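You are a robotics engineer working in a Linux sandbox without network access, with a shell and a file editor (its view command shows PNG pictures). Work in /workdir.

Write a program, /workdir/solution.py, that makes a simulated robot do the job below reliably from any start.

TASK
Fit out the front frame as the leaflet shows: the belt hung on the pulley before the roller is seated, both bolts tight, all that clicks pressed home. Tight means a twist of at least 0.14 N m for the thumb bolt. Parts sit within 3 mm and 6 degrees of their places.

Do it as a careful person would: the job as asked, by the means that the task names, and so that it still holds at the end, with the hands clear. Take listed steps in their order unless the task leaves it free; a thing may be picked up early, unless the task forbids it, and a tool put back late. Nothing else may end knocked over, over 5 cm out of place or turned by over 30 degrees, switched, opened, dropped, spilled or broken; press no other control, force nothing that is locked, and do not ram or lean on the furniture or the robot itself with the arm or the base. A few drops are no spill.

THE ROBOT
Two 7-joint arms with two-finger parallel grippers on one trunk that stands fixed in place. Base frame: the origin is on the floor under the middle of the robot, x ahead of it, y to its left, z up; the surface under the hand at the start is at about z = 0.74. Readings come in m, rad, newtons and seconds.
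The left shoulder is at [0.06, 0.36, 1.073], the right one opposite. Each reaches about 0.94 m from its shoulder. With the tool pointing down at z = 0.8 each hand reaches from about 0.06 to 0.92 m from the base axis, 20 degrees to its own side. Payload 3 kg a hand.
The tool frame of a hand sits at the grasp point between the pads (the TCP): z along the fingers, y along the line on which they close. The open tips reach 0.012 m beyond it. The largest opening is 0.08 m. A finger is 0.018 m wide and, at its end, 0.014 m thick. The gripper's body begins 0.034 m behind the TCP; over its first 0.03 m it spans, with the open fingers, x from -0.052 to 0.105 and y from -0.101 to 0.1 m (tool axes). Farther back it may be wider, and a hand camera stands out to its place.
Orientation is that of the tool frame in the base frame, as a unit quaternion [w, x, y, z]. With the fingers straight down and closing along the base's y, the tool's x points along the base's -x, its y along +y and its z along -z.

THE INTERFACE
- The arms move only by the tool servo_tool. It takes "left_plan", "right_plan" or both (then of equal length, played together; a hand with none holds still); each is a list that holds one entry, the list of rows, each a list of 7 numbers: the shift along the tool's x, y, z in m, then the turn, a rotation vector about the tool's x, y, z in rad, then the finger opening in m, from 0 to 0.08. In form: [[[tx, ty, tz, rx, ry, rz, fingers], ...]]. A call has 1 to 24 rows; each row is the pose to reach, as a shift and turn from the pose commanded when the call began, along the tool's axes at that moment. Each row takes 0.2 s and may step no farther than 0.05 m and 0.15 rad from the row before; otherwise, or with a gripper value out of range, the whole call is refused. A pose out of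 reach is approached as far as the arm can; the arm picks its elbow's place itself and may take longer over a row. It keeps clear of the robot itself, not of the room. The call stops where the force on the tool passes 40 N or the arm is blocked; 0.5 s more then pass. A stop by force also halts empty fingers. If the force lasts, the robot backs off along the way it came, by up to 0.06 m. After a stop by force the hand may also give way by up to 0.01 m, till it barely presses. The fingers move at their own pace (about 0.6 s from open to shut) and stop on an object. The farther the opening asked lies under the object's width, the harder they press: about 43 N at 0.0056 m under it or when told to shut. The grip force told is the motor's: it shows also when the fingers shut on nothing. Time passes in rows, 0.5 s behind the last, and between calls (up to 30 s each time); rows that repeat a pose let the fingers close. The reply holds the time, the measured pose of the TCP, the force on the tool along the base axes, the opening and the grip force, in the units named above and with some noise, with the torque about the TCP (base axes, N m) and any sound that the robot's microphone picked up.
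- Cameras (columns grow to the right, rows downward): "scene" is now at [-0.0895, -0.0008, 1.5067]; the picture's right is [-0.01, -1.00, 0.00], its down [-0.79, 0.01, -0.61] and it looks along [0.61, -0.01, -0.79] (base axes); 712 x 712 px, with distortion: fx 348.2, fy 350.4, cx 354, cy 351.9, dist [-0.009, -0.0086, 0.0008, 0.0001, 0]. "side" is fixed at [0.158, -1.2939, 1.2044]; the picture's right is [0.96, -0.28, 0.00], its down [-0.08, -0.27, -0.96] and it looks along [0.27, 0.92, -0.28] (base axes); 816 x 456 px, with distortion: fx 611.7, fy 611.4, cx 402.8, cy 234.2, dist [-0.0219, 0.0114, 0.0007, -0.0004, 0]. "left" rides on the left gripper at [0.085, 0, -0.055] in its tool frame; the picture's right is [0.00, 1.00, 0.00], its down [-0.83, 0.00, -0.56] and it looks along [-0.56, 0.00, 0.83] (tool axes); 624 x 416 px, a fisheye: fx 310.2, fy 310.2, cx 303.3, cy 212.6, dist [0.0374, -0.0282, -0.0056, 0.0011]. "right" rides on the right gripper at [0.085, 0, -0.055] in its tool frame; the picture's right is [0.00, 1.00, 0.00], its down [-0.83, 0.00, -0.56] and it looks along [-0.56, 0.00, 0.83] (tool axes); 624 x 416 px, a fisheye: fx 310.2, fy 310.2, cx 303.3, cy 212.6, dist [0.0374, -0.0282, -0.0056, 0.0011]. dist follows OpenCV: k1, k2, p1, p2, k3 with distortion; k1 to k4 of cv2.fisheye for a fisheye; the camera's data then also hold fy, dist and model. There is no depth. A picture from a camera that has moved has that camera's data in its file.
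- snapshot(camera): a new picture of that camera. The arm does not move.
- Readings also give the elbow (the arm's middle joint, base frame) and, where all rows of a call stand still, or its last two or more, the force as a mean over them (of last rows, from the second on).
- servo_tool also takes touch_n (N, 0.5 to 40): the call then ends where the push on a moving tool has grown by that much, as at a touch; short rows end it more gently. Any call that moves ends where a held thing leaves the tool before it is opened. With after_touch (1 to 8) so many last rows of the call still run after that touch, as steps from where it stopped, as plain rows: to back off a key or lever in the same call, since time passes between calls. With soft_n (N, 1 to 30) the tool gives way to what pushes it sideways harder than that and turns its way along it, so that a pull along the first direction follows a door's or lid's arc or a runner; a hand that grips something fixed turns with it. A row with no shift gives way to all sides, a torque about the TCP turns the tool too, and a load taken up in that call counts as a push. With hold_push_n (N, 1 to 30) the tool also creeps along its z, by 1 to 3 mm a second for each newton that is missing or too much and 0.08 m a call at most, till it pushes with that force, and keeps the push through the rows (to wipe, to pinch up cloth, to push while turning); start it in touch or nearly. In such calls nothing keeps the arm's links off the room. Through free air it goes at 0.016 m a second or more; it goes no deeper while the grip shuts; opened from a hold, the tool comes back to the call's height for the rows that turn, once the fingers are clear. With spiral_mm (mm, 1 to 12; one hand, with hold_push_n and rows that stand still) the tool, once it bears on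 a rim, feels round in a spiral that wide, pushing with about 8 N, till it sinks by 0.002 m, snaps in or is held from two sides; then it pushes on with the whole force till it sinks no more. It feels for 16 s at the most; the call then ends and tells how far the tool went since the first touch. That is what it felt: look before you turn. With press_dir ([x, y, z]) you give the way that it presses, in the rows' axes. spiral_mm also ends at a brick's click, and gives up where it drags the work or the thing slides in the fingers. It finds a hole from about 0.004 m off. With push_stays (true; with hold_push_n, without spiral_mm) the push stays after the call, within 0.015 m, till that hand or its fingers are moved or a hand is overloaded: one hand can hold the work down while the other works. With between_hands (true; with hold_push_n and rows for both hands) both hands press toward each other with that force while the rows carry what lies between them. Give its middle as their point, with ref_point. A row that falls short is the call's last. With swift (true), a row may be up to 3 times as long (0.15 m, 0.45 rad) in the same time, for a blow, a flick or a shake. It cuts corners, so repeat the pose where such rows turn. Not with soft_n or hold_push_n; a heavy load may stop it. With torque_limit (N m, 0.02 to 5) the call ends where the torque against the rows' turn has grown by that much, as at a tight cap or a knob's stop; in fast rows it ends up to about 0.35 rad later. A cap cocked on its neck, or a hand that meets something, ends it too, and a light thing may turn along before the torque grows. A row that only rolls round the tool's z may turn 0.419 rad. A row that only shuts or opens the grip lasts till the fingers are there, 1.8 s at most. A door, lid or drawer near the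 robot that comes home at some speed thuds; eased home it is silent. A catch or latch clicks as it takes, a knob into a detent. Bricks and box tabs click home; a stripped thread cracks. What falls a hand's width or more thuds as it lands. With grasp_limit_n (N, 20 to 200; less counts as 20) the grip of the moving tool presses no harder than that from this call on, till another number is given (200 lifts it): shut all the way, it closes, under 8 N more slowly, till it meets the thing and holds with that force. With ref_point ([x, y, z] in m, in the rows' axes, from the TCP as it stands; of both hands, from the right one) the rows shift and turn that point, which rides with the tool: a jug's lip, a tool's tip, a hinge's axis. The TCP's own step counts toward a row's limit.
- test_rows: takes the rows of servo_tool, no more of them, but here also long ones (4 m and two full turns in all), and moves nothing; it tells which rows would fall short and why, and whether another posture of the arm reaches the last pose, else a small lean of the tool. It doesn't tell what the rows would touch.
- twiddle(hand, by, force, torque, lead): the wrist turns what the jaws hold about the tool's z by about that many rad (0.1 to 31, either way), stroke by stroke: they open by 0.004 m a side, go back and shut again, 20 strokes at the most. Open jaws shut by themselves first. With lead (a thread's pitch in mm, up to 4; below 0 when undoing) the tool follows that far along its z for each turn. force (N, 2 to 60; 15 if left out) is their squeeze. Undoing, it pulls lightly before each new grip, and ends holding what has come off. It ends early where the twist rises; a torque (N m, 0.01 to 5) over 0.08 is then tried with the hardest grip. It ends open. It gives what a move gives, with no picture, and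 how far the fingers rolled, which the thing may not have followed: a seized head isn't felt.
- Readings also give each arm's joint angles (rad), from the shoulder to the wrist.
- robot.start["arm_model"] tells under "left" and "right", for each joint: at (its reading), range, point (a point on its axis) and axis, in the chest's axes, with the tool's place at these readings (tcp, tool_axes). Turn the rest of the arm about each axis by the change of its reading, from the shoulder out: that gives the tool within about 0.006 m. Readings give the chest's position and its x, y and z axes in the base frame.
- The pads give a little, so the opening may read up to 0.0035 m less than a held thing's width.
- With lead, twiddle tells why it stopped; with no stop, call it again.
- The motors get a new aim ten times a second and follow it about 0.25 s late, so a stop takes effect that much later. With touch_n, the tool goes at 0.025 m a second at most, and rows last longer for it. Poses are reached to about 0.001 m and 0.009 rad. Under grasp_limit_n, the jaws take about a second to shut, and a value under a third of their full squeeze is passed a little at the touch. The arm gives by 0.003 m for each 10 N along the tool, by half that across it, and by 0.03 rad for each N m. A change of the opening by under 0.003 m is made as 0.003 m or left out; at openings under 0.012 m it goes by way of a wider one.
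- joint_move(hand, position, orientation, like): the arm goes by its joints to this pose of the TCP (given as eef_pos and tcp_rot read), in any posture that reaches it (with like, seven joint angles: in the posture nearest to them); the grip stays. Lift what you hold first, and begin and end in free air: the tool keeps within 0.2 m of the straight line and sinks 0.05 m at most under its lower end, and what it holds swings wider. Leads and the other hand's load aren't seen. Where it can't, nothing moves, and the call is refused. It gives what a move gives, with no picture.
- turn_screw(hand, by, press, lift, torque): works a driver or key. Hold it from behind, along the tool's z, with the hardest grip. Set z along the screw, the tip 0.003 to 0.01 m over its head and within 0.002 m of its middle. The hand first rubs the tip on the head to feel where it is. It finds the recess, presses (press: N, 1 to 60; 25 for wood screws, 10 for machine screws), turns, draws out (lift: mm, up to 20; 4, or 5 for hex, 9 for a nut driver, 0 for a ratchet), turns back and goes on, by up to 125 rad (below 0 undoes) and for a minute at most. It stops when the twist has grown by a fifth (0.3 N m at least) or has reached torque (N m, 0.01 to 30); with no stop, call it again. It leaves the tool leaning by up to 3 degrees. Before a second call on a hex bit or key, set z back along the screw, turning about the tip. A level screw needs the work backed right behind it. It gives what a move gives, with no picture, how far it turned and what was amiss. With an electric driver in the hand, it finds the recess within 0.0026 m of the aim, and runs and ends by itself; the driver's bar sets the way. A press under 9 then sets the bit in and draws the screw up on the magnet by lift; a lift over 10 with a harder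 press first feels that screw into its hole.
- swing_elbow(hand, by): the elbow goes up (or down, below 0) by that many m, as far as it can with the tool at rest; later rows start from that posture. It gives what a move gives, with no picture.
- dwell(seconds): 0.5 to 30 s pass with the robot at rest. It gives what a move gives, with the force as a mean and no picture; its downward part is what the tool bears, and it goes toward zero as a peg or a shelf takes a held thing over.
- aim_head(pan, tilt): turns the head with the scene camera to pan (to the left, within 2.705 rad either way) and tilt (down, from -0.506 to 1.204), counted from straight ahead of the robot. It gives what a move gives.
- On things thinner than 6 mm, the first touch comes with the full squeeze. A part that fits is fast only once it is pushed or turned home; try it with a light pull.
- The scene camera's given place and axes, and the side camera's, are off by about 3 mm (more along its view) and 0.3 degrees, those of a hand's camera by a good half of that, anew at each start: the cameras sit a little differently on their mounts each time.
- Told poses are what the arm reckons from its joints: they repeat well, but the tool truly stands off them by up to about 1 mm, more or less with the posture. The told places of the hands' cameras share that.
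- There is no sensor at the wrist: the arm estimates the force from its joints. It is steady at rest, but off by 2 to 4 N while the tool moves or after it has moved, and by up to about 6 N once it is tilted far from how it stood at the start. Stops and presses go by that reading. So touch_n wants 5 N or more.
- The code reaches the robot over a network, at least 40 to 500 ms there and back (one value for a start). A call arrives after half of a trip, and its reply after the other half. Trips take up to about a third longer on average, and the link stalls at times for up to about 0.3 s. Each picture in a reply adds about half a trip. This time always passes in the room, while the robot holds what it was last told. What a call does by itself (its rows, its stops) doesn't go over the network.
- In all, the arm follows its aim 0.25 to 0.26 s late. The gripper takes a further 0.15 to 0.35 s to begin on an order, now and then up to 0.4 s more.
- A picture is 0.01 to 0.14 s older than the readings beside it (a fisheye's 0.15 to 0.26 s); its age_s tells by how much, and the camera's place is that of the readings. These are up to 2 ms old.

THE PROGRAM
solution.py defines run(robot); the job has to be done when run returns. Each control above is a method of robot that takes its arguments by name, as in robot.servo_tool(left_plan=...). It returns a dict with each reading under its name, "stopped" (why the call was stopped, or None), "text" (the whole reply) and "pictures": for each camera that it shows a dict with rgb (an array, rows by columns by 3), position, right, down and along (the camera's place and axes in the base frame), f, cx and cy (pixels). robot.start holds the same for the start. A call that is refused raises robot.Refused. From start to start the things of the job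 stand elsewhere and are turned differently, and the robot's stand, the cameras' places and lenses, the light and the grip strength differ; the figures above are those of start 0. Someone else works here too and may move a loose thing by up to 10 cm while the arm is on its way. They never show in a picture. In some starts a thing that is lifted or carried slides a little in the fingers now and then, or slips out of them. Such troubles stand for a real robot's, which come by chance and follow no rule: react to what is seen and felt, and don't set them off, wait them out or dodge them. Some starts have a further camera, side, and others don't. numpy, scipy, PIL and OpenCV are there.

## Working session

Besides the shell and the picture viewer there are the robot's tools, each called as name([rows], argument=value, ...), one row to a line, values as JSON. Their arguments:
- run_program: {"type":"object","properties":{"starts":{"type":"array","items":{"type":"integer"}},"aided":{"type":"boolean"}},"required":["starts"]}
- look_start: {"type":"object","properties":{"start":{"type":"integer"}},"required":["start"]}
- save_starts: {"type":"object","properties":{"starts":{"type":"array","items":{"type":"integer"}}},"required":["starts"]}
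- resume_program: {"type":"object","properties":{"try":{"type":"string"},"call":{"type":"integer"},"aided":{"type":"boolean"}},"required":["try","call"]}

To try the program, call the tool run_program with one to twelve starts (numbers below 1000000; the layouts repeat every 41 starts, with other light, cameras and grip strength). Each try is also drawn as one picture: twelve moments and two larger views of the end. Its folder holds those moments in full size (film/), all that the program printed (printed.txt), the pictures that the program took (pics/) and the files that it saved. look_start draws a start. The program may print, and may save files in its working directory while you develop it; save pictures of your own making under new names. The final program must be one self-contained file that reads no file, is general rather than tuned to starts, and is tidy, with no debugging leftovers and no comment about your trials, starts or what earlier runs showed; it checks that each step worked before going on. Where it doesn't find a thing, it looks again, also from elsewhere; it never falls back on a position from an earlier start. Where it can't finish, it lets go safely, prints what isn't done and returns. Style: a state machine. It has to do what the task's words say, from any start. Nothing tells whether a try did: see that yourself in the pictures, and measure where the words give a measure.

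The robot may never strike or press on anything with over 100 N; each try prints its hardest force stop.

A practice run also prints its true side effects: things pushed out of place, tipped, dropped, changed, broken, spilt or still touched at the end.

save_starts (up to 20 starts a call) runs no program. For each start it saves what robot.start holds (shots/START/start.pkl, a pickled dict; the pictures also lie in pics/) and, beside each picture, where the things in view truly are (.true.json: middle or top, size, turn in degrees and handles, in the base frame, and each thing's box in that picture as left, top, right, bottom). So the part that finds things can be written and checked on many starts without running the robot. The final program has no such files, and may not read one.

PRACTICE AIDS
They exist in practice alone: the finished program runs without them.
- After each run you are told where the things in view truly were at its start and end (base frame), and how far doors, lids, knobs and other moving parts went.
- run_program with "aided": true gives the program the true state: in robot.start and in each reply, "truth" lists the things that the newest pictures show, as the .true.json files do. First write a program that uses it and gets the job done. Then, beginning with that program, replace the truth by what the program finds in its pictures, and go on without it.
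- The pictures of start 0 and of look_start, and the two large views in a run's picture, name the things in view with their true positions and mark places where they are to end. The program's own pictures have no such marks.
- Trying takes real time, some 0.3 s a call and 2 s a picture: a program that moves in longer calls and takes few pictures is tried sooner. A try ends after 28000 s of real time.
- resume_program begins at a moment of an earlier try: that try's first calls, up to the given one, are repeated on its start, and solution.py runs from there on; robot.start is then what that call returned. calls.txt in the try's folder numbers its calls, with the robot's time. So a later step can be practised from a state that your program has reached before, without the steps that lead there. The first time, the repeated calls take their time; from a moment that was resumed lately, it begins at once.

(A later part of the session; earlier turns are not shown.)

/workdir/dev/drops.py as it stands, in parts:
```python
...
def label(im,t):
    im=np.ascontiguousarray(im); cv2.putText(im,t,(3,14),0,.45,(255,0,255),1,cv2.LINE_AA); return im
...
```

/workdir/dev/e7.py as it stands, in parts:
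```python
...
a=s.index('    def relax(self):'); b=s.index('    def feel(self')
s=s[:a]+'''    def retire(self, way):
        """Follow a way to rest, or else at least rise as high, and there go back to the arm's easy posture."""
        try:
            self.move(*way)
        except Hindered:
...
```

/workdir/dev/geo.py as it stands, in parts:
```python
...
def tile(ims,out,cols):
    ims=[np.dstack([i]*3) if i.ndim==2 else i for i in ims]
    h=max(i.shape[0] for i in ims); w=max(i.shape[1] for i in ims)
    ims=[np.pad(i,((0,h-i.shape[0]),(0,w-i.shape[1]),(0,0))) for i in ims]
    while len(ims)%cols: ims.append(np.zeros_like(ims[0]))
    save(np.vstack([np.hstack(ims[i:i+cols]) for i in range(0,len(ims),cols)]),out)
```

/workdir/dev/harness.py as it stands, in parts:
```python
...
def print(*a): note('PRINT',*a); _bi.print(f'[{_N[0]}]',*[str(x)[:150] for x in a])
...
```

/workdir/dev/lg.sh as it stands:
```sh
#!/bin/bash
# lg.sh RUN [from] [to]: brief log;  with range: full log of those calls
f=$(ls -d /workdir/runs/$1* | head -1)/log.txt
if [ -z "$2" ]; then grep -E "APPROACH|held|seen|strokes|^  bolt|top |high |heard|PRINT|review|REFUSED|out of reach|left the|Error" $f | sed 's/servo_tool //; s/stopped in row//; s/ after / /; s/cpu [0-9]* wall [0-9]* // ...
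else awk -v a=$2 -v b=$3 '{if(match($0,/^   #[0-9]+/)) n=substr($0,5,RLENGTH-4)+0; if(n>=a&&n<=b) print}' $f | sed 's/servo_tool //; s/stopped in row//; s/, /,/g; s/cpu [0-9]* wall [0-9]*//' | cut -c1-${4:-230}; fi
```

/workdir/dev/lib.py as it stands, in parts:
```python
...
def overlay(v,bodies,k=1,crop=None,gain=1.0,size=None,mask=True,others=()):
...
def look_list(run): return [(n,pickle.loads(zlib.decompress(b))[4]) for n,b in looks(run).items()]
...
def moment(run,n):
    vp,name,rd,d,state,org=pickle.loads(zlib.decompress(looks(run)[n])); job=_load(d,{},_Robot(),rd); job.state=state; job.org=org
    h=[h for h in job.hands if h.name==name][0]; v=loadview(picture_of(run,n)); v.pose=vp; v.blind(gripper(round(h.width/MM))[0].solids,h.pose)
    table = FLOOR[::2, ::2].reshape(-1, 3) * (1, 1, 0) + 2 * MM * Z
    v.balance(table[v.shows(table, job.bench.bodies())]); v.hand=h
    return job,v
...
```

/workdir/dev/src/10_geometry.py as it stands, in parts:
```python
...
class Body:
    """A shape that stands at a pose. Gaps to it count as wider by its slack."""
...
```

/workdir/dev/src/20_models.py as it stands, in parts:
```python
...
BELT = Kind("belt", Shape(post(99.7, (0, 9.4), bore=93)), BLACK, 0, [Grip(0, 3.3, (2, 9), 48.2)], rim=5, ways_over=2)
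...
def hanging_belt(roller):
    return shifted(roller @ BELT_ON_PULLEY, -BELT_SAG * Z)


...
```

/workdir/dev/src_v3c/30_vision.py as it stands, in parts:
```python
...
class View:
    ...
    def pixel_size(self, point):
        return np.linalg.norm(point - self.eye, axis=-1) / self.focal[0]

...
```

```bash
cd /workdir/dev; cat br.sh f.sh harness.py; ./br.sh 037_start39 320 600 200
```

```text
#!/bin/bash
# br.sh RUN from to : one line per event
f=$(ls -d /workdir/runs/$1* | head -1)/log.txt
awk -v a=${2:-0} -v b=${3:-99999} '{if(match($0,/^   #[0-9]+/)) n=substr($0,5,RLENGTH-4)+0; if(n>=a&&n<=b) print n": "$0}' $f | grep -E ": (== APPROACH|  examined|INJECT|PRINT|  seen|held|  high|  top|  seated|.*Error|.*REFUSED)" | sed -E 's/cpu [0-9]* wall [0-9]* //; s/after #[0-9]+ //; s/np.float64//g; s/, /,/g; s/\.0\b//g; s/-0\b([^.])/0\1/g; s/== APPROACH/>/; s/(examined [a-z ]+) \[[^]]*\] centre/\1/; s/piece (\[[^,]*,[^,]*,[^,]*),[^]]*\]/\1]/; s/  +/ /g' | awk '/^[0-9]+: (seen|held|high|top|seated)/{sub(/^[0-9]+:/,""); printf "%s;",$0;next}{printf "\n%s",$0}' | cut -c1-${4:-260}; echo
#!/bin/bash
./lg.sh $1 $2 $3 260 | grep -v -E "test_rows|snapshot|search|leads|^== (REC|CHO|SEA)|registered|review|match |stand " | sed -E 's/\(the readings are from after the stop\); the commanded pose.*//; s/ after #[0-9]+ try [0-9]+//; s/ \[0\.[0-9]+,0\.[0-9]+\]//; s/ t=[0-9]+//; s/\.0+\b//g; s/^ +//; s/the force on the tool passed its limit/LIMIT/; s/ \((left|right) hand\)//; s/rows=/r/; s/touch_n=/tn/' | cut -c1-${4:-190}; echo
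# ---- development harness (never part of the final file)
import time as _time, pickle as _pickle, base64 as _b64, zlib as _zlib, traceback as _tb, builtins as _bi
_LOG=None; _N=[0]; _JOB=[None]; RESUME=globals().get('RESUME'); SKIP=globals().get('SKIP',()); STOP=globals().get('STOP')
def p6(T): return np.round(np.r_[T[:3,3]/MM,rotvec(T)/DEG],1).tolist()
def note(*a):
    if _LOG: _LOG.write(' '.join(f'{x:.2f}' if isinstance(x,(float,np.floating)) else str(x) for x in a)+'\n'); _LOG.flush()
def print(*a): note('PRINT',*a); _bi.print(f'[{_N[0]}]',*[str(x)[:150] for x in a])
_KNOWN=('clock','left_','right_','chest','head pan','left joints','right joints','stops so far','truth')
class _Robot:
    def __init__(s,r): s.r=r; s.start=r.start; s.Refused=r.Refused
    def __getattr__(s,n):
        def f(**k):
            try: r=getattr(s.r,n)(**k)
            except s.r.Refused as e: note('   REFUSED',n,e); raise
            _N[0]+=1; job=_JOB[0]
            side='left' if 'left_plan' in k else 'right' if 'right_plan' in k else k.get('hand',k.get('camera'))
            h=[h for h in job.hands if h.name==side]; line=f'   #{_N[0]} {n} {side} '+' '.join(f'{a}={len(v[0]) if "plan" in a else v}' for a,v in k.items() if a not in('camera','hand','press_dir','position','like','orientation')).replace(f'{side}_plan=','rows=')
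            if h and side+'_eef_pos' in r and n!='test_rows':
                line+=f' t={r["clock"]:.0f} p={np.round(apply(h[0].base,r[side+"_eef_pos"])/MM,1).tolist()} F={np.round(r[side+"_wrist_force"]).astype(int).tolist()} w={r[side+"_width"]/MM:.1f} g={r[side+"_finger_force"]:.0f}'
            extra=[l for l in r['text'].split('\n') if l and not l.startswith(_KNOWN)] if n!='snapshot' else []
            extra=' | '.join(extra).replace('the force on the tool changed by as much as was asked','TOUCH').replace("; the commanded pose now lies on the row's line, as far along as the tool got",'')
            note(line,extra[:400])
            if n=='snapshot' and r.get('truth') and job.steps and _CUR[0] not in('SEARCH','ORIENT'):
                for t in r['truth']:
                    if t['name'].split()[-1] in (job.kind.name.split()[-1],)+(('belt','roller') if job.kind in (BELT,ROLLER) else ()):
                        note('      TRUE',t['name'],np.round((np.array(t['centre'])-_ORG[0])/MM,1).tolist(),'yaw',t['yaw'],'tilt',t['tilt'],t['foot_top_z'])
            return r
        return f
_ORG=[np.array([.5,-.015,.74])]
_CONST={id(v):k for k,v in list(globals().items()) if isinstance(v,(Kind,Shape,Paint))}
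_CLS={c.__name__:c for c in list(globals().values()) if isinstance(c,type) and c.__module__==Job.__module__ and not issubclass(c,Enum)}
def _dump(o,memo):
    if id(o) in _CONST: return ('const',_CONST[id(o)])
    if isinstance(o,_Robot): return ('robot',)
    if isinstance(o,State): return ('state',o.name)
    if o is _JOB[0].readings: return ('readings',)
    if type(o).__name__ in _CLS:
        if id(o) in memo: return ('ref',id(o))
        memo.add(id(o)); d=dict(vars(o))
        if isinstance(o,View): d={k:v for k,v in d.items() if k not in('rgb','shades','painted','grain')}
        return ('obj',id(o),type(o).__name__,{k:_dump(v,memo) for k,v in d.items()})
    if isinstance(o,(list,tuple)): return ('seq',isinstance(o,tuple),[_dump(v,memo) for v in o])
    return ('raw',o)
def _load(d,memo,robot,rd):
    t=d[0]
    if t=='const': return globals()[d[1]]
    if t=='robot': return robot
    if t=='state': return State[d[1]]
    if t=='readings': return rd
    if t=='ref': return memo[d[1]]
    if t=='seq': return (tuple if d[1] else list)(_load(v,memo,robot,rd) for v in d[2])
    if t=='obj':
        o=memo[d[1]]=Job(robot) if d[2]=='Job' else Bench() if d[2]=='Bench' else object.__new__(_CLS[d[2]])
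        for k,v in d[3].items():
            if k not in('boxes','top','foot'): o.__dict__[k]=_load(v,memo,robot,rd)
        if d[2]=='Body': o.__dict__.setdefault('slack',0)
        if d[2]=='Hand': o.__dict__.setdefault('cramped',False)
        if d[2]=='Bench': o.belt,o.roller=([p for p in o.pieces if p.kind is k][0] for k in (BELT,ROLLER))
        if d[2]=='Job':
            o.belt,o.roller=o.bench.belt,o.bench.roller; ks=[k for k,_ in o.steps]
            if ROLLER in ks and ks[ks.index(ROLLER)+1] is not BELT: o.steps.insert(ks.index(ROLLER)+1,(BELT,None))
        return o
    return d[1]
_STATES={}; _LOOKS={}; _look0=Bench.look
def _look(self,hand,held=()):
    v=_look0(self,hand,held); job=_JOB[0]
    _LOOKS[_N[0]]=_zlib.compress(_pickle.dumps((v.pose,hand.name,{k:x for k,x in job.readings.items() if k not in('pictures','text')},_dump(job,set()),_CUR[0],_ORG[0])))
    d=p6(v.dbg[1])
    if max(map(abs,d[:3]))>2 or v.frame_score<.5: note('  registered',d,'score',v.frame_score,'points',v.dbg[3])
    return v
Bench.look=_look; _CUR=[None]
class _Stop(BaseException): pass
class _Skip(BaseException): pass
def _save(): _pickle.dump(_LOOKS,open('looks.pkl','wb')); _pickle.dump(_STATES,open('states.pkl','wb'))
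def mark(job,state):
    if _N[0]>globals().get('CAP',1100): raise _Stop
    if state is State.CHOOSE: _save()
    if state is State.FINISH and len(job.steps)>1 and job.hands and globals().get('GO_ON'): raise _Skip
    if state is State.CHOOSE:
        while job.steps and job.steps[0][0].name.split()[-1] in SKIP: job.steps=job.steps[1:]
        if not job.steps or job.steps[0][0].name.split()[-1]==STOP: raise _Stop
    tf=job.transfer; _CUR[0]=state.name
    note(f'== {state.name} {job.kind.name if job.steps else ""} after #{_N[0]} try {job.attempts} cpu {_time.process_time():.0f} wall {_time.time()-_T0[0]:.0f}',
         *(('|',tf.hand.name,'cost',float(tf.cost),'piece',p6(tf.piece.pose),'hold',p6(tf.hold@DOWN),'open',tf.pick.opening/MM,'way',len(tf.pick.way),'aside' if tf.aside else '') if state is State.APPROACH else ()))
    _STATES.setdefault(_N[0],_zlib.compress(_pickle.dumps((state.name,_dump(job,set()),_ORG[0]))))
_T0=[0]
def run(robot):
    global _LOG
    _LOG=open('log.txt','w'); _T0[0]=_time.time(); robot=_Robot(robot); state=State.ORIENT
    if RESUME:
        n,blob=min(RESUME,key=lambda e:abs(e[0]-robot.start['clock']))[1:]
        name,d,_ORG[0]=_pickle.loads(_zlib.decompress(_b64.b64decode(blob))); _N[0]=n; state=State[name]
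        job=_load(d,{},robot,dict(robot.start))
    else:
        job=Job(robot)
        for t in robot.start.get('truth') or ():
            if 'roller' in t['name']: _ORG[0]=np.array([t['centre'][0]+.187,t['centre'][1],.74])
    _JOB[0]=job
    if 'MOST_LOOKS' in globals(): Hunt.MOST_LOOKS=MOST_LOOKS
    try:
        if 'experiment' in globals(): experiment(job,state)
        else:
            while True:
                try: job.run(state); break
                except _Skip:
                    print('SKIPPED',job.kind.name); h=job.hand
                    if job.holding: h.set_fingers(h.width+8*MM); job.holding=False
                    job.hunt=None
                    for p in job.bench.missing:
                        if p.kind is job.kind: p.fitted=True
                    job.steps,job.attempts,state=job.steps[1:],0,State.CHOOSE
    except _Stop: print('stopped as set')
    except Exception: note(_tb.format_exc()); _bi.print(_tb.format_exc()[-700:])
    _save(); _bi.print('calls',_N[0],'clock',job.readings['clock'],'wall',round(_time.time()-_T0[0]),'cpu',round(_time.process_time()))
 seen [0,-0.3,0,0,0,0] 1.97 1.00;
334: examined belt [ -59. -164. 60.] tilt 89.61 1.59 0.70
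335: > thumb bolt try 1 | right cost 0.48 [24.8,-404.7,2.7] hold [0,0,41,0,0,0] open 36.00 way 2  seen [0,-0.3,0,0,0,0] 2.08 0.86; held 1.53 [-0.5,0,-0.9] 1.53 [-0.9,0,0.2] 1.66 [-3,2,-4.4]; high 5.89
385: > thumb bolt try 1 | left cost 0.03 [25.3,404.6,2.6] hold [0,0,41,0,0,0] open 36.00 way 2  seen [-0.1,0.1,0,0,0,0] 1.59 0.85; held 1.25 [-1.1,-0.1,0.3] 1.46 [-2.8,1,-0.1] 1.46 [-2.8,1,-0.1]; high
432: > bumper try 1 | left cost 0.03 [143.5,299.3,0.1] hold [0,0,14.5,0,0,0] open 40.00 way 2  seen [-0.6,-0.2,0,0,0,0] 1.28 1.00; held 1.26 [0.8,0.1,0] 1.25 [-0.1,1,-0.1] 1.39 [0.8,-0.2,9.7]; high 1.
445: > cushion try 1 | left cost 3.76 [73.3,296.5,0] hold [1.5,0,17.4,0,30,0] open 38.00 way 2  seen [-0.1,0.2,0,0,0,0] 1.91 1.00; held 0.98 [0.4,0.1,-0.1] 1.69 [-3,-1.2,0.4] 1.83 [5.2,-3.2,-20]; high
465: > bumper try 1 | right cost 2.60 [98.4,-269.9,0.1] hold [1.5,0,17.4,0,30,0] open 40.00 way 2  seen [-0.2,0.2,0,0,0,0] 1.47 1.00; held 1.35 [-1.8,-0.4,-0.8] 1.34 [-0.6,-1.7,-0.2] 1.59 [2.6,-1.9,-1
482: > cushion try 1 | right cost 6.73 [29.2,-299.5,-0.1] hold [1,0,16.9,0,20,0] open 38.00 way 2  seen [0.2,-0.2,0,0,0,0] 1.88 1.00; held 1.91 [-1.4,-0.4,-0.9] 1.90 [-1.7,-0.1,-0.7] 1.90 [-1.7,-0.1,-
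499: PRINT All parts are fitted.
```

```bash
cd /workdir/dev; ./f.sh 037_start39 334 385 170 | head -90; ls ../runs/037_start39*/ ../runs/037_start39*/pics | tail -40
```

```text
TRUE drive roller [-60,0,74] yaw -90 tilt 0
TRUE ribbed belt [-60,-164,60] yaw 1 tilt 90
examined belt [-59.4,-168.9,60.3,-70.4,-66.4,-66.2] centre [ -59. -164.   60.] tilt 89.61 1.59 0.70
belt off [ 0.5 -0.9  0.3] 0.64
== ADVANCE belt 
== APPROACH thumb bolt  | right cost 0.48 piece [24.8,-404.7,2.7,-0,0,-0] hold [-0,0,41,0,-0,0] open 36 way 2 
#336 right r11 p=[24.1,-405,114] F=[0,3,0] w=79.8 g=0 
TRUE thumb bolt [25,405,23] yaw -90 tilt 0
seen [0,-0.3,-0,-0,0,0] 2.08 0.86
== GRASP thumb bolt 
#338 right r20 tn8 p=[24.6,-404.8,43.8] F=[1,2,2] w=36.2 g=0 
#339 right r6 p=[24.7,-404.8,43.9] F=[1,2,2] w=24 g=27 
== CARRY thumb bolt 
#340 right r6 p=[24.9,-404.8,68.5] F=[-2,2,-1] w=24 g=27 
#341 right r16 p=[-60,-209.9,131.2] F=[1,2,2] w=24 g=28 
TRUE thumb bolt [25,405,23] yaw -90 tilt 0
held 1.53 [-0.5,-0,-0.9] 1.53 [-0.9,0,0.2] 1.66 [-3,2,-4.4]
== LOWER thumb bolt 
#343 right r4 p=[-60.3,-210.6,125.7] F=[1,1,1] w=24 g=27 
#344 right r19 tn8 p=[-60.8,-210.4,103.5] F=[-1,2,1] w=23.8 g=27  13: TOUCH
high 5.89
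high 5.89
== TIGHTEN thumb bolt 
#345 right r13 p=[-60.7,-210.4,103.3] F=[0,0,-1] w=23.8 g=26 
#346 right r6 p=[-60.2,-209.5,103.7] F=[1,3,0] w=30.7 g=0 
#347 right r4 p=[-60,-209.6,96.2] F=[1,0,1] w=30.7 g=0 
#348 right r24 p=[-60.7,-210.4,96.5] F=[0,-2,0] w=24 g=27 
#349 right r6 p=[-60.7,-210.4,96.5] F=[0,2,0] w=31 g=0 
twist 0.01
#350 right r24 p=[-60.4,-209.9,96.4] F=[-1,2,0] w=23.8 g=26 
#351 right r6 p=[-60.3,-209.4,96.4] F=[-2,2,0] w=30.7 g=0 
twist 0
#352 right r24 p=[-60.2,-210.1,96.4] F=[0,1,0] w=24 g=27 
#353 right r6 p=[-60.1,-209.5,96.4] F=[0,1,-1] w=31 g=0 
twist -0.10
#354 right r24 p=[-60.5,-210.1,96.1] F=[-1,-2,1] w=24 g=27 
#355 right r6 p=[-60.2,-209.2,96.4] F=[-1,1,1] w=31 g=0 
twist 0
#356 right r24 p=[-60.4,-210.2,96.6] F=[0,2,1] w=24 g=27 
#357 right r6 p=[-60.4,-209.7,96.7] F=[-1,2,1] w=31 g=0 
twist 0.04
#358 right r24 p=[-60.4,-210.3,96.4] F=[0,-2,1] w=24 g=27 
#359 right r6 p=[-60.2,-209,96.4] F=[1,1,0] w=31 g=0 
twist 0.16
#360 right r24 p=[-60.5,-210.4,96.1] F=[1,-1,0] w=24 g=27 
#361 right r6 p=[-60.4,-209.3,96.9] F=[-1,2,1] w=31 g=0 
twist 0.03
#362 right r24 p=[-60.2,-210.2,96.1] F=[0,-3,2] w=24 g=27 
#363 right r6 p=[-60,-209.8,96.5] F=[0,0,1] w=31 g=0 
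twist 0.09
#364 right r24 p=[-60.3,-210.3,96.4] F=[-2,-2,2] w=24 g=27 
#365 right r6 p=[-60.3,-209,96.2] F=[-2,0,1] w=31 g=0 
twist 0.06
#366 right r24 p=[-60.4,-210.2,96.1] F=[0,-2,2] w=24 g=27 
#367 right r6 p=[-60.5,-209,96.3] F=[1,1,1] w=31 g=0 
twist -0.03
#368 right r24 p=[-60.4,-210.2,96.3] F=[0,-1,-2] w=24 g=27 
#369 right r6 p=[-60.2,-209.1,97.2] F=[0,2,-2] w=31 g=0 
twist 0.04
#370 right r24 p=[-60.2,-210,96.1] F=[-1,1,1] w=23.8 g=27 
#371 right r6 p=[-60.2,-208.9,97.1] F=[0,2,2] w=30.7 g=0 
twist -0.08
#372 right r24 p=[-59.9,-209.5,96.6] F=[0,2,1] w=23.8 g=27 
#373 right r6 p=[-59.9,-209.5,96.6] F=[-1,1,1] w=30.7 g=0 
twist 0.18
#374 right r24 p=[-60,-209.6,96.3] F=[2,0,-1] w=23.8 g=27 
#375 right r6 p=[-60,-209.6,96.3] F=[-1,0,-1] w=30.7 g=0 
twist 0.23
#376 right r24 p=[-59.9,-209.5,96.5] F=[0,0,1] w=23.8 g=27 
#377 right r6 p=[-59.9,-209.5,96.5] F=[0,0,1] w=30.7 g=0 
twist 0.22
#378 right r24 p=[-59.9,-209.5,96.6] F=[-1,1,1] w=23.8 g=27 
#379 right r6 p=[-59.9,-209.5,96.6] F=[-1,1,1] w=30.7 g=0 
twist 0.22
#380 right r9 p=[-60,-209.3,146.5] F=[-2,1,0] w=30.7 g=0 
== PRESS thumb bolt 
#381 right r4 p=[-59.8,-209.7,134.5] F=[-2,2,0] w=0 g=21 
#382 right r21 tn8 p=[-59.5,-209.6,107.9] F=[0,2,1] w=0 g=21  16: TOUCH
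top -0.72
top -0.72
#383 right r8 p=[-59.9,-209.7,148.6] F=[-1,0,-1] w=0 g=21 
== ADVANCE thumb bolt 
#384 right r17 p=[-0.1,-625.2,401.4] F=[0,0,-1] w=0 g=21 
== APPROACH thumb bolt  | left cost 0.03 piece [25.3,404.6,2.6,0,-0,-0] hold [-0,0,41,0,-0,0] open 36 way 2 

344_left.json
344_left.png
349_right.json
349_right.png
361_right.json
361_right.png
364_right.json
364_right.png
372_right.json
372_right.png
375_right.json
375_right.png
379_right.json
379_right.png
383_right.json
383_right.png
386_right.json
386_right.png
391_right.json
391_right.png
440_left.json
440_left.png
445_left.json
445_left.png
490_left.json
490_left.png
495_left.json
495_left.png
504_left.json
504_left.png
510_left.json
510_left.png
524_right.json
524_right.png
529_right.json
529_right.png
542_right.json
542_right.png
548_right.json
548_right.png
```

```bash
cd /workdir/dev; cat src/20_models.py
```

```text
# ------------------------------------------------------------------ the work
# Sizes are in mm. The bench axes have their origin on the table under the middle of the frame,
# x along its arms toward the beam, y to the left and z up.

LEFT, RIGHT = 1, -1
SIDES = (LEFT, RIGHT)
TABLE_HEIGHT = 0.74
TABLE = Shape(Solid((-275, 430), (-1000, 465), (-200, 0)))
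TRAY, UNDER_FRAME = Solid((-3, 85), (-200, 200), (30, 34.3)), Solid((-3, 114.5), (-200, 200), (-9, 30))


def frame_side(s):
    """One arm of the frame with its wheel bracket and the block that it stands on."""
    def y(a, b):
        return s * a, s * b

    solids = [Solid((-117.5, 85), y(200, 220), (30, 70)), Solid((-111, 109), y(195.7, 223.8), (0, 30)),
              Solid((7, 12), y(220, 260), (30.5, 50)), Solid((68, 73), y(220, 260), (30.5, 50)),
              post(6.3, (70, 79), (-102, s * 210)), post(7, (70, 79), (100, s * 198)),
              post(6.4, (70, 70), (-60, s * 210)), Solid((114.5, 117.5), y(110, 130), (0, 63)),
              Solid((117.5, 140), y(110, 130), (0, 5), sharp=False)]
    for cheek in y(226, 231), y(251, 256):
        solids += [Solid((12, 68), cheek, (30.5, 41)), Solid((12, 35.5), cheek, (41, 56)),
                   Solid((44.5, 68), cheek, (41, 56))]
    return solids + [block(4, 20, (70, 78), (x, s * 210), sharp=False) for x in (-69.5, -50.5)]


FRAME = Shape(
    TRAY, Solid((-3, -0.4), (-200, 200), (34.3, 38)), Solid((85, 114.5), (-9.4, 9.4), (30, 58.5)),
    *[Solid((85, 114.5), (s * 9.4, s * 220), (30, 70)) for s in SIDES], block(14.3, 75.3, (70, 70), (99.9, -90.2)),
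    post(3.8, (34.3, 46.5), (42, 83.5)), post(3.8, (34.3, 46.5), (42, 177.5)),
    post(5.8, (34.3, 46.5), (48, -40)), post(5.8, (34.3, 46.5), (48, -110)),
    post(32, (34.3, 45), (42, 30), bore=27), post(22.3, (70, 77), (99.7, 59.7), bore=18),
    block(19, 23.5, (34.3, 51), (15.7, -166.2)), block(13.9, 17.5, (51, 51), (15.7, -166.2)),
    block(25.5, 36, (70, 77), (100, 120), sharp=False), *frame_side(LEFT), *frame_side(RIGHT))

STANDS = Shape(
    Solid((-217, -157), (-105, 148), (0, 6)), *[block(52, 20, (6, 52), (-187, y)) for y in (-91, 134)],
    *[block(8, 20, (52, 62), (x, y)) for x in (-209, -165) for y in (-91, 134)],
    *[block(47, 43, (0, 4), (-60, s * 405)) for s in SIDES],
    *[block(8, 32, (4, 9), (x, s * 405)) for s in SIDES for x in (-78, -42)],
    *[block(32, 32, (0, 19.3), (25, s * 405)) for s in SIDES], *[post(7, (19.3, 19.3), (25, s * 405)) for s in SIDES])

NEXT_JOB = Shape(*[Solid(span(x, 18), (-600, -481), (0, 13)) for x in (-215, -168)], Solid((-280, -40), (-900, -600), (0, 14)),
                 Solid((-35, 100), (-900, -545), (0, 75)), Solid((125, 350), (-900, -595), (0, 260)))

LEAFLET = Shape(Solid((0, 1), (-210, 210), (3, 303)), Solid((0, 0), (-200, 200), (11, 275)))
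LEAFLET_STAND = Shape(Solid((-7, 150), (-218, 218), (-5, 310)))
LEAFLET_LEAN = pose(turn=30 * DEG * Y)


@dataclass(frozen=True)
class Paint:
    """A colour in shares of the table's, and how far shade may dim and light may raise it."""
    colour: tuple
    darkest: float = 0.45
    brightest: float = 1.6
    on_top: bool = False    # it stands out only on the faces that look up

    @property
    def drab(self):
        return self.colour is None or np.ptp(self.colour) < 0.2


RIBBED, CREAM = Paint(None, on_top=True), Paint((1.5, 1.47, 1.44), 0.84, on_top=True)
NAVY, GREY = Paint((0.55, 0.6, 0.69), 0.4, 1.2), Paint((0.6, 0.6, 0.63), 0.7, 1.35)
BLACK, GLOSSY_BLACK = Paint((0.3, 0.3, 0.31), 0.2, 1.4), Paint((0.3, 0.3, 0.31), 0.1, 1.9)
GREEN, BLUE, YELLOW = Paint((0.24, 0.51, 0.31)), Paint((0.19, 0.41, 0.85)), Paint((1.25, 1.04, 0.26))
ORANGE, SCARLET, CRIMSON = Paint((1.2, 0.62, 0.25)), Paint((1.13, 0.42, 0.3)), Paint((1.2, 0.4, 0.39), 0.3)


@dataclass(frozen=True)
class Grip:
    """Faces to take a part by: the turn of the closing line off the part's y (None: any), their distance
    apart, the band of heights that the pads may cover, and where along its y the part balances."""
    turn: float
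    width: float
    band: tuple
    balance: float = 0


@dataclass(eq=False)
class Kind:
    """A sort of part, in its own axes: upright as it is fitted, the origin under its middle."""
    name: str
    shape: Shape
    paint: Paint
    ways_round: int         # how many turns about z look and fit alike; 0 for any
    grips: list
    rim: float              # how far above its seat it first meets the frame
    soft: bool = False
    clicks: bool = False
    let_go: float = 0       # how far above its seat the fingers have to leave it
    stands: tuple = ()      # the holders on the bench that are made for it
    ways_over: int = 1      # how many turns about y look and fit alike
    mouth: Solid = None     # where it is hollow and looks pitch dark

    @property
    def colour(self):
        """Its paint, if that stands out on all its faces."""
        return None if self.paint is GREY or self.paint and self.paint.on_top else self.paint

    @cached_property
    def turns(self):
        """The turns about its z that leave the part as it was."""
        return [pose(turn=angle * Z) for angle in np.linspace(0, 2 * np.pi, self.ways_round or 24, False)]

    @cached_property
    def rolls(self):
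        """The same about its y."""
        return [turned(ORIGIN, angle * Y, self.shape.centre) for angle in np.linspace(0, 2 * np.pi, self.ways_over, False)]

    def spins(self, place):
        """Whether a turn about the vertical makes no difference to it at this pose."""
        return self.ways_round == 0 and abs(place[2, 2]) > 0.98


MODULE = Kind("power module", Shape(
    block(51, 110.5, (0, 2), painted=False), block(43.6, 76.3, (2, 20)),
    *[block(1.6, 76.3, (20, 30.4), (6 * k, 0)) for k in np.arange(-3.5, 4)],
    *[post(6.8, (2, 2), (0, s * 47)) for s in SIDES]), RIBBED, 2, [Grip(90, 44, (21.5, 30))], rim=13)
CAPACITOR = Kind("capacitor", Shape(post(24.7, (0, 36.2)), post(19, (36.2, 36.2))),
                 GREEN, 0, [Grip(None, 25, (14, 36))], rim=11)
SENSOR = Kind("sensor", Shape(block(11.5, 15.5, (0, 42)), *[spot(4, s * 5.75, 35) for s in SIDES]),
              ORANGE, 2, [Grip(0, 16, (21, 42)), Grip(90, 12, (21, 42))], rim=17, clicks=True)
PAD = Kind("motor pad", Shape(post(29.8, (0, 3.5), bore=8), post(23.6, (3.5, 17.8), bore=8)),
           BLUE, 0, [Grip(None, 24, (7.5, 18))], rim=13, soft=True)
GROMMET = Kind("cord grommet", Shape(
    block(31.5, 17.2, (0, 21.7)), *[block(2.8, 27, (0, 21.7), (s * 17.15, 0)) for s in SIDES],
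    *[spot(7, s * 18.55, 10) for s in SIDES]), CREAM, 2, [Grip(0, 18, (13.5, 22)), Grip(90, 37, (4, 22))], rim=12)
BREAKER = Kind("breaker", Shape(post(15.1, (0, 20)), post(9.5, (20, 24))),
               YELLOW, 0, [Grip(None, 16, (9, 20))], rim=7, clicks=True)
SWITCH = Kind("switch", Shape(block(17.5, 27.7, (0, 17)), block(14, 22, (17, 20))),
              CRIMSON, 2, [Grip(0, 28, (9, 17)), Grip(90, 18, (9, 17))], rim=7, clicks=True)
WHEEL = Kind("wheel", Shape(drum(49.6, span(0, 12.4), 25, blunt=True), drum(44.6, span(0, 17.6), 25, blunt=True),
                            drum(7.6, span(0, 29.5), 25, painted=False)),
             GREY, 2, [Grip(0, 18, (41, 50))], rim=15, let_go=10.5, ways_over=72,
             stands=tuple(at_mm(-60, s * 405, 4.3) for s in SIDES))
HOOD = Kind("hood", Shape(block(62.6, 36, (0, 28))), GLOSSY_BLACK, 2, [Grip(90, 63, (9, 28)), Grip(0, 36.5, (21.5, 28))],
            rim=20, clicks=True, mouth=block(52, 27, (-0.5, -0.5)))
BELT = Kind("belt", Shape(post(99.7, (0, 9.4), bore=93)), BLACK, 0, [Grip(0, 3.3, (2, 9), 48.2)], rim=5, ways_over=2)
CRADLE, ROLLER_SEAT = at_mm(-187, 0, 73), at_mm(-60, 0, 74)
ROLLER = Kind("roller", Shape(
    drum(42, (-180, 180), painted=False), drum(32, (-183, 183), painted=False, sharp=False),
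    *[drum(size, y, sharp=False) for size, y in ((72, (-155, -152)), (63, (-171, -155)), (72, (-174, -171)))],
    drum(12, (-199, 199), painted=False), *[block(14, 24, (-4, 4), (0, s * 211), painted=False) for s in SIDES],
    *[post(8, (4, 4), (0, s * 210)) for s in SIDES]),
    BLACK, 1, [Grip(90, 42, (-9, 9), -22)], rim=8, ways_over=2, stands=(CRADLE,))
PULLEY_END = Shape(drum(72, (-174, -152)), drum(42, (-152, -110), painted=False), drum(42, (-180, -174), painted=False),
                   drum(12, (-223, -180), painted=False))
ROLLER_END = Kind("roller's end", Shape(block(14, 24, (-4, 4), (0, -211)), post(8, (4, 4), (0, -210))), None, 1, [], rim=0)
BOLT = Kind("thumb bolt", Shape(post(24, (28, 40)), post(12, (21.5, 28), painted=False), post(6, (0, 21.5), painted=False)),
            None, 0, [Grip(None, 24, (29, 40))], rim=21.5, stands=tuple(at_mm(25, s * 405, 2.7) for s in SIDES))
BUMPER = Kind("bumper", Shape(post(27.4, (0, 15.5)), post(22, (15.5, 18.8), sharp=False), post(18.5, (18.8, 19.8)),
                              post(8, (0, 0))),
              BLACK, 0, [Grip(None, 28, (2.5, 16))], rim=9, soft=True, clicks=True)
CUSHION = Kind("cushion", Shape(post(25.4, (0, 13.8)), post(8.4, (0, 0))),
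               SCARLET, 0, [Grip(None, 26, (2.5, 14))], rim=9, soft=True, clicks=True)

# The belt round the pulley's axis, in the roller's axes, and how far below that it hangs.
BELT_ON_PULLEY = pose(-163 * MM * Y, -6 * DEG * Y) @ pose(turn=90 * DEG * X) @ at_mm(0, 0, -4.7)
BELT_SAG = 14 * MM
# Its way there, as shift and yaw: over the shaft, past the frame's arm, across the flange with the held side
# leading, and sideways into the groove.
BELT_WAY = np.array([(-6, -80, 4, 8), (-6, -36, 4, 8), (2, -23, 4, 8), (9, -16, 4, 8), (9, -9, 1, 7),
                     (7.8, -6, 1, 4), (7.8, -2, 1, -1), (9, -1, 0, -1), (11.5, -1, 0, 0)])
ROLLER_PLAY = 46 * MM       # how far the roller can lie off the middle of its cradle


def in_seat(kind, place, seat):
    """Whether a part has entered its seat, so that it needs only pressing or turning home."""
    turn = min(angle_between(place @ turn, seat) for turn in kind.turns) if kind.ways_round else tilt_of(place)
    return level_distance(place, seat) < 2.5 * MM and (place - seat)[2, 3] < (kind.rim - 2) * MM and turn < 10 * DEG


def in_line(roller, place):
    """Whether the roller is off a place only along its own length, and by a little roll."""
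    ends = apply(roller - place, np.outer(SIDES, ROLLER.shape.high * Y))
    return np.abs(ends[:, ::2]).max() < 4 * MM and angle_between(roller, place) < 13 * DEG


def hanging_belt(roller):
    return shifted(roller @ BELT_ON_PULLEY, -BELT_SAG * Z)


def round_roller(belt, roller):
    """Whether the belt stands or hangs round the roller."""
    x, y, z = apply(inverse(roller) @ belt, BELT.shape.centre)
    return np.hypot(x, z) < 42 * MM and abs(y) < ROLLER.shape.high[1] and abs(belt[2, 2]) < 0.9


def in_groove(belt, seat):
    off = apply(belt - seat, BELT.shape.centre)
    note("  belt off", (off / MM).round(1), np.arccos(abs(belt[:3, 2] @ seat[:3, 2])) / DEG)  #DBG
    return np.linalg.norm(off) < 2.1 * MM and abs(belt[:3, 2] @ seat[:3, 2]) > np.cos(5 * DEG)


# The leaflet's steps in their order, as the kind of part and its seat. The belt's seat rides on the roller,
# and the belt is seen to once more when that has been moved.
STEPS = [
    (MODULE, at_mm(42, 130.3, 34)), (CAPACITOR, at_mm(42, 30, 34)),
    (PAD, at_mm(48, -40, 34)), (PAD, at_mm(48, -110, 34)), (SENSOR, at_mm(15.8, -166.1, 34)),
    (BREAKER, at_mm(99.8, 59.8, 70)), (GROMMET, at_mm(99.8, 0, 58.5)), (SWITCH, at_mm(99.8, 119.8, 70)),
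    *[(WHEEL, at_mm(40, s * 241, 20)) for s in SIDES],
    *[(HOOD, at_mm(40, -s * 241, 50)) for s in SIDES],
    (BELT, None), (ROLLER, ROLLER_SEAT), (BELT, None),
    *[(BOLT, at_mm(-60, -s * 210, 56.6)) for s in SIDES],
    *[step for s in SIDES for step in ((BUMPER, at_mm(100, s * 198, 70)), (CUSHION, at_mm(-102, s * 210, 70)))]]


@cache
def gripper(opening_mm):
    """The fingers and the rest of the hand, in the tool's axes."""
    w = opening_mm / 2
    steps = [(9, 0, 14.5, (-6, 12)), (9.5, 7, 19, (-12, -6)), (10, 10, 25, (-20, -12)), (11, 10, 28, (-34, -20))]
    fingers = [Solid((-x, x), (s * (w + inner), s * (w + outer)), z) for x, inner, outer, z in steps for s in SIDES]
    return Shape(*fingers), Shape(
        Solid((-21, 21), (-102, 102), (-100, -34)), Solid((-52, -21), (-17, 17), (-80, -44)),
        Solid((72, 110), (-14, 14), (-84, -46)), Solid((21, 80), (-8, 8), (-100, -68)), post(90, (-170, -100)))
```

```bash
cd /workdir/dev; cat drops.py | head -80; ls ../runs/037_start39*/ ../runs/037_start39*/film; ./f.sh 037_start39 464 500 170
```

```text
from lib import *
import lib; lib.note=lambda *a:0
KINDS={k.name:k for k,_ in STEPS}
def cases(runs):
    for run in runs:
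        for name,ns,ms,point,last in pickle.load(open(rundir(run)+'/drops.pkl','rb')): yield run,KINDS[name],ns,ms,point,last
def load_case(run,ms):
    jv=[moment(run,n) for n in ms]; return jv[-1][0],[v for _,v in jv]
def label(im,t):
    im=np.ascontiguousarray(im); cv2.putText(im,t,(3,14),0,.45,(255,0,255),1,cv2.LINE_AA); return im
def show(v,kind,c,bodies,size,gain=1.3): return overlay(v,bodies,min(8,size*v.pixel_size(c)/kind.shape.radius/2.5),c,gain,(size,size),mask=False)
../runs/037_start39/:
calls.txt
film
film.png
log.txt
looks.pkl
pics
printed.txt
solution.py
states.pkl

../runs/037_start39/film:
00_0s.png
01_40s.png
02_105s.png
03_158s.png
04_238s.png
05_334s.png
06_524s.png
07_725s.png
08_911s.png
09_1072s.png
10_1330s.png
11_1532s.png
#464 left r22 p=[-0.1,656.3,402.9] F=[0,-1,1] w=0 g=18 
== APPROACH bumper  | right cost 2.60 piece [98.4,-269.9,0.1,-0,-0,0] hold [1.5,0,17.4,0,30,0] open 40 way 2 
#466 right r16 p=[98.3,-269.6,87.9] F=[-1,2,0] w=80 g=0 
TRUE corner bumper [100,198,80] yaw -78 tilt 0
TRUE corner bumper [98,-270,10] yaw -120 tilt 0
seen [-0.2,0.2,-0,-0,-0,0] 1.47 1
== GRASP bumper 
#468 right r20 tn8 p=[98.5,-269.7,18.1] F=[-2,1,1] w=40 g=0 
#469 right r6 p=[98.5,-269.7,18.2] F=[-2,1,1] w=27.5 g=11 
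== CARRY bumper 
#470 right r6 p=[98.6,-269.9,43.3] F=[0,1,0] w=27.5 g=12 
#471 right r24 p=[100.5,-195.9,108.4] F=[1,2,0] w=27.5 g=11 
TRUE corner bumper [100,198,80] yaw -78 tilt 0
TRUE corner bumper [101,-196,101] yaw -30 tilt 0
held 1.35 [-1.8,-0.4,-0.8] 1.34 [-0.6,-1.7,-0.2] 1.59 [2.6,-1.9,-10.1]
== LOWER bumper 
#473 right r4 p=[99.8,-197.6,102.7] F=[0,1,1] w=27.5 g=11 
#474 right r13 tn8 p=[100.2,-197.8,89.7] F=[-1,1,2] w=27.5 g=11  11: TOUCH
high 1.75
#475 right r23 tn27 p=[100.2,-197.3,84.5] F=[0,1,2] w=27.2 g=11  14: TOUCH
high -3.45
== RELEASE bumper 
#476 right r6 p=[99.2,-197.4,84.5] F=[-1,3,4] w=38 g=0 
#477 right r9 p=[99.6,-198,137.4] F=[-1,2,-2] w=38.2 g=0 
== PRESS bumper 
#478 right r8 p=[99.4,-198.3,115] F=[-1,2,0] w=0 g=19 
#479 right r15 tn8 p=[100.1,-197.8,103.2] F=[-2,2,1] w=0 g=19  10: TOUCH
top 1.43
#480 right r23 tn27 p=[99.4,-197.8,102.1] F=[-2,1,2] w=0 g=20 heard: snap |  12: TOUCH
top 0.33
#481 right r7 p=[99.2,-197.7,140.4] F=[-1,1,-2] w=0 g=19 
== ADVANCE bumper 
== APPROACH cushion  | right cost 6.73 piece [29.2,-299.5,-0.1,0,-0,-0] hold [1,0,16.9,0,20,0] open 38 way 2 
#483 right r24 p=[28.6,-300,86.2] F=[-1,3,2] w=80 g=0 
TRUE deck cushion [-102,210,77] yaw 80 tilt 0
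TRUE deck cushion [29,-300,7] yaw -113 tilt 0
seen [0.2,-0.2,0,-0,-0,0] 1.88 1
== GRASP cushion 
#485 right r20 tn8 p=[29,-300.3,16.6] F=[-3,2,0] w=38.2 g=0 
#486 right r6 p=[29.8,-300,16.4] F=[-2,1,0] w=25 g=7 
== CARRY cushion 
#487 right r6 p=[29.3,-300.6,41.6] F=[-2,1,-1] w=25 g=7 
#488 right r24 p=[-97.3,-211.1,135.5] F=[-1,1,0] w=25 g=7 
#489 right r5 p=[-101.2,-209.5,107.3] F=[-2,2,1] w=25.5 g=9 
TRUE deck cushion [-102,210,77] yaw 80 tilt 0
TRUE deck cushion [-101,-209,98] yaw -23 tilt 0
held 1.91 [-1.4,-0.4,-0.9] 1.90 [-1.7,-0.1,-0.7] 1.90 [-1.7,-0.1,-0.7]
== LOWER cushion 
#491 right r4 p=[-102.4,-210.7,102.3] F=[-2,2,1] w=25.5 g=8 
#492 right r13 tn8 p=[-102.2,-210.4,87.8] F=[-2,2,1] w=25.5 g=9  10: TOUCH
high 0.78
#493 right r23 tn27 p=[-101.1,-209.8,77.6] F=[1,1,1] w=25.5 g=9  16: TOUCH
high -9.42
== RELEASE cushion 
#494 right r6 p=[-102.7,-210,77.1] F=[-2,2,-1] w=36.5 g=0 
#495 right r9 p=[-102.4,-210.1,136.7] F=[0,2,0] w=36.5 g=0 
== PRESS cushion 
#496 right r7 p=[-102.3,-209.9,108.6] F=[-2,1,1] w=0 g=19 
#497 right r15 tn8 p=[-101.9,-209.5,96.9] F=[-1,1,6] w=0 g=19  9: TOUCH
top 1.07
#498 right r23 tn27 p=[-102.3,-209.7,95.9] F=[1,1,0] w=0 g=19 heard: snap |  10: TOUCH
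top 0.07
#499 right r7 p=[-102.7,-209.7,135.5] F=[0,2,1] w=0 g=19 
== ADVANCE cushion 
== FINISH cushion 
PRINT All parts are fitted.
#500 right r17 p=[-1.4,-624.6,402.1] F=[0,2,-1] w=0 g=19 
```

```bash
cd /workdir/dev; cat lib.py | head -90; python - <<'E'
from drops import *
print(look_list('037_start39')[-22:])
E
```

```text
import glob,json,time,pickle,geo,sys
from geo import save,tile
for _f in sorted(glob.glob('/workdir/dev/src/*.py')): exec(compile(open(_f).read(),_f,'exec'))
np.set_printoptions(precision=2,suppress=True,linewidth=170)
def loadview(f):
    v=View(geo.load(f)); v.name=f; return v
def note(*a): print(*[f"{x:.2f}" if isinstance(x,(float,np.floating)) else x for x in a])
def mark(*a): pass
def p6(T): return np.round(np.r_[T[:3,3]/MM,rotvec(T)/DEG],2)
def overlay(v,bodies,k=1,crop=None,gain=1.0,size=None,mask=True,others=()):
    im=v.rgb*gain
    if mask: im=im*(0.6+0.4*v.usable[...,None])+(1-v.usable[...,None])*np.array([40,0,40])
    im=cv2.resize((255*np.clip(im/255,0,1)**0.8).astype(np.uint8),None,fx=k,fy=k,interpolation=cv2.INTER_CUBIC)
    for b in bodies:
        sp=2**round(np.log2(v.pixel_size(b.centre if crop is None else np.array(crop))*6/k/MM))*MM
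        P=apply(b.pose,b.shape.outline(apply(b.back,v.eye),sp)[0]); P=P[~hidden(v.eye,P,[o for o in bodies if o is not b],0.0001)]
        for u in v.project(P):
            cv2.circle(im,tuple(np.round(((u+.5)*k-.5)*16).astype(int).tolist()),9,(255,255,0),-1,cv2.LINE_AA,4)
    if crop is not None:
        u=np.clip((v.project(np.array(crop))*k).astype(int),0,np.array(im.shape[1::-1])); w,h=size or (400,400)
        im=np.pad(im,((h,h),(w,w),(0,0)))[u[1]+h//2:u[1]+h//2+h,u[0]+w//2:u[0]+w//2+w]
    return im[::-1,::-1].copy() if v.fisheye else im.copy()
def shot_truth(s):
    T={}
    for f in glob.glob(f'/workdir/shots/{s%41}/pics/*.true.json'):
        j=json.load(open(f)); j=j if isinstance(j,list) else j['things']
        for t in j: T[(t['name'],round(t['centre'][1],3))]=t
    T=list(T.values()); r=[t for t in T if 'roller' in t['name']][0]['centre']
    return np.array([r[0]+.187,r[1],.74]),T
def survey_views(run):
    lf,out=pickle.load(open(f'/workdir/runs/{run}/survey.pkl','rb'))
    bench=Bench(); bench.fixtures+=[Body(ROLLER.shape,ROLLER.stands[0]),Body(LEAFLET_STAND,lf)]
    views=[]
    for f,(n,vp,hp) in zip(geo.pics(run,'[lr]*')[2:],out):
        v=loadview(f); v.pose=vp; v.blind(gripper(80)[0].solids,hp)
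        table = FLOOR[::2, ::2].reshape(-1, 3) * (1, 1, 0) + 2 * MM * Z
        v.balance(table[v.shows(table, bench.bodies())]); views.append(v)
    sv=loadview(geo.pics(run,'scene')[-1]); Camera(find_frame(sv),spread_of((3,3,5),.3)).register(sv,bench.bodies()[1:])
    oth=bench.bodies()[:-1]; t=time.time()
    a=nudge(LEAFLET,find_leaflet(sv),[sv],oth,42*MM,12*DEG); t1=time.time(); b=nudge(LEAFLET,a,views[:4]+[sv],oth,15*MM,3*DEG)
    print('leaflet',p6(a),p6(b),t1-t,time.time()-t1); bench.fixtures[-1]=Body(LEAFLET_STAND,b)
    return bench,views
def truth_err(s,kind,T):
    o,tr=shot_truth(s); c=[t for t in tr if kind.name.split()[-1] == t['name'].split()[-1]]
    if not c: return None
    t=min(c,key=lambda t:np.linalg.norm((np.array(t['centre'])-o-T[:3,3])[:2]))
    return np.round(np.r_[(T[:3,3]-np.array(t['centre'])+o)[:2]/MM, 0 if kind.ways_round==0 else (rotvec(T)[2]/DEG-t['yaw']-90+90)%180-90],1)
LENS=pose([.085,0,-.055])@pose(turn=-np.arcsin(.559)*Y)@pose(turn=np.pi/2*Z)
def old_survey(run):
    import os
    fn=f'/tmp/old_{run}.pkl'; bench=Bench(); bench.fixtures+=[Body(ROLLER.shape,ROLLER.stands[0])]
    known=pickle.load(open(fn,'rb')) if os.path.exists(fn) else {}
    views=[]
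    for h in ('left','right'):
        cam=Camera(pose([.5,-.015,.74]),spread_of((3,3,1),(.08,.08,.3)),spread_of((1.5,1.5,3),.2))
        for f in geo.pics(run,h)[1:]:
            v=loadview(f); v.blind(gripper(80)[0].solids,v.told@inverse(LENS@cam.mount))
            if f in known: v.pose=known[f]
            else: cam.register(v,bench.bodies()[1:]); known[f]=v.pose
            table = FLOOR[::2, ::2].reshape(-1, 3) * (1, 1, 0) + 2 * MM * Z
            v.balance(table[v.shows(table, bench.bodies())]); views.append(v)
    pickle.dump(known,open(fn,'wb'))
    return bench,views
def crops(body,views,others,n=6,size=300,lines=True,gain=1.2):
    vs=sorted([v for v in views if v.shows(apply(body.pose,body.shape.skin[::9]),others).mean()>.7],key=lambda v:v.pixel_size(body.centre))[:n]
    return [overlay(v,[body] if lines else [],min(8,size*v.pixel_size(body.centre)/body.shape.radius/2.5),body.centre,gain,(size,size)) for v in vs]
def topmap(bodies,c,half=.13,res=.001,extra=()):
    st=ticks(half,res)[::-1]; P=grid(st,st,0)+np.r_[c[:2],0]; eye=np.r_[c[:2],20.]
    d=np.min([b.hit(eye,unit(P-eye)) for b in bodies],0); h=(20-d*np.abs(unit(P-eye)[:,2])).reshape(len(st),-1)
    im=cv2.applyColorMap(np.clip(h/.1*255+30,0,255).astype(np.uint8),cv2.COLORMAP_VIRIDIS)[...,::-1].copy()
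    for pts,col in extra:
        for p in pts: cv2.circle(im,(round((c[1]+half-p[1])/res),round((c[0]+half-p[0])/res)),0,col,-1)
    return im

import zlib,os,functools
_h=open('/workdir/dev/harness.py').read()
exec(_h[_h.index('_CONST='):_h.index('_STATES=')])
class _Robot: start={}; Refused=KeyError
def rundir(run): return sorted(glob.glob(f'/workdir/runs/{run}*'),key=len)[0]
def picture_of(run,n):
    d=rundir(run); snaps=[int(l.split()[0][1:]) for l in open(d+'/log.txt') if l.startswith('   #') and 'snapshot' in l]
    fs=sorted([f for f in glob.glob(d+'/pics/*.png') if not os.path.basename(f).startswith('000_')],key=lambda f:int(os.path.basename(f).split('_')[0]))
    return fs[snaps.index(n)-len(snaps)]
@functools.cache
def looks(run): return pickle.load(open(rundir(run)+'/looks.pkl','rb'))
def look_list(run): return [(n,pickle.loads(zlib.decompress(b))[4]) for n,b in looks(run).items()]
def job_at(run,n):
    st=pickle.load(open(rundir(run)+'/states.pkl','rb')); name,d,org=pickle.loads(zlib.decompress(st[max(k for k in st if k<=n)]))
    rd={}; job=_load(d,{},_Robot(),rd)
    for h in job.hands:
[(288, 'EXAMINE'), (291, 'EXAMINE'), (297, 'EXAMINE'), (302, 'APPROACH'), (313, 'INSPECT'), (316, 'APPROACH'), (324, 'INSPECT'), (327, 'EXAMINE'), (330, 'EXAMINE'), (334, 'EXAMINE'), (337, 'APPROACH'), (342, 'CARRY'), (387, 'APPROACH'), (392, 'CARRY'), (434, 'APPROACH'), (439, 'CARRY'), (448, 'APPROACH'), (454, 'CARRY'), (467, 'APPROACH'), (472, 'CARRY'), (484, 'APPROACH'), (490, 'CARRY')]
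```

```bash
cd /workdir/dev; cat > t53.py <<'E'
from drops import *
run='037_start39'; ims=[]
for n in (324,330,334,342,467,472,484,490):
    job,v=moment(run,n)
    B=hanging_belt(job.roller.pose)
    ims.append(label(overlay(v,[Body(BELT.shape,B)],min(8,400*v.pixel_size(np.array([-.06,-.163,.07]))/.05/2.6),np.array([-.06,-.163,.07]),1.6,(400,400),mask=False),str(n)))
tile(ims,'/tmp/a.png',4)
E
OMP_NUM_THREADS=1 python t53.py
```

```text
(no output)
```

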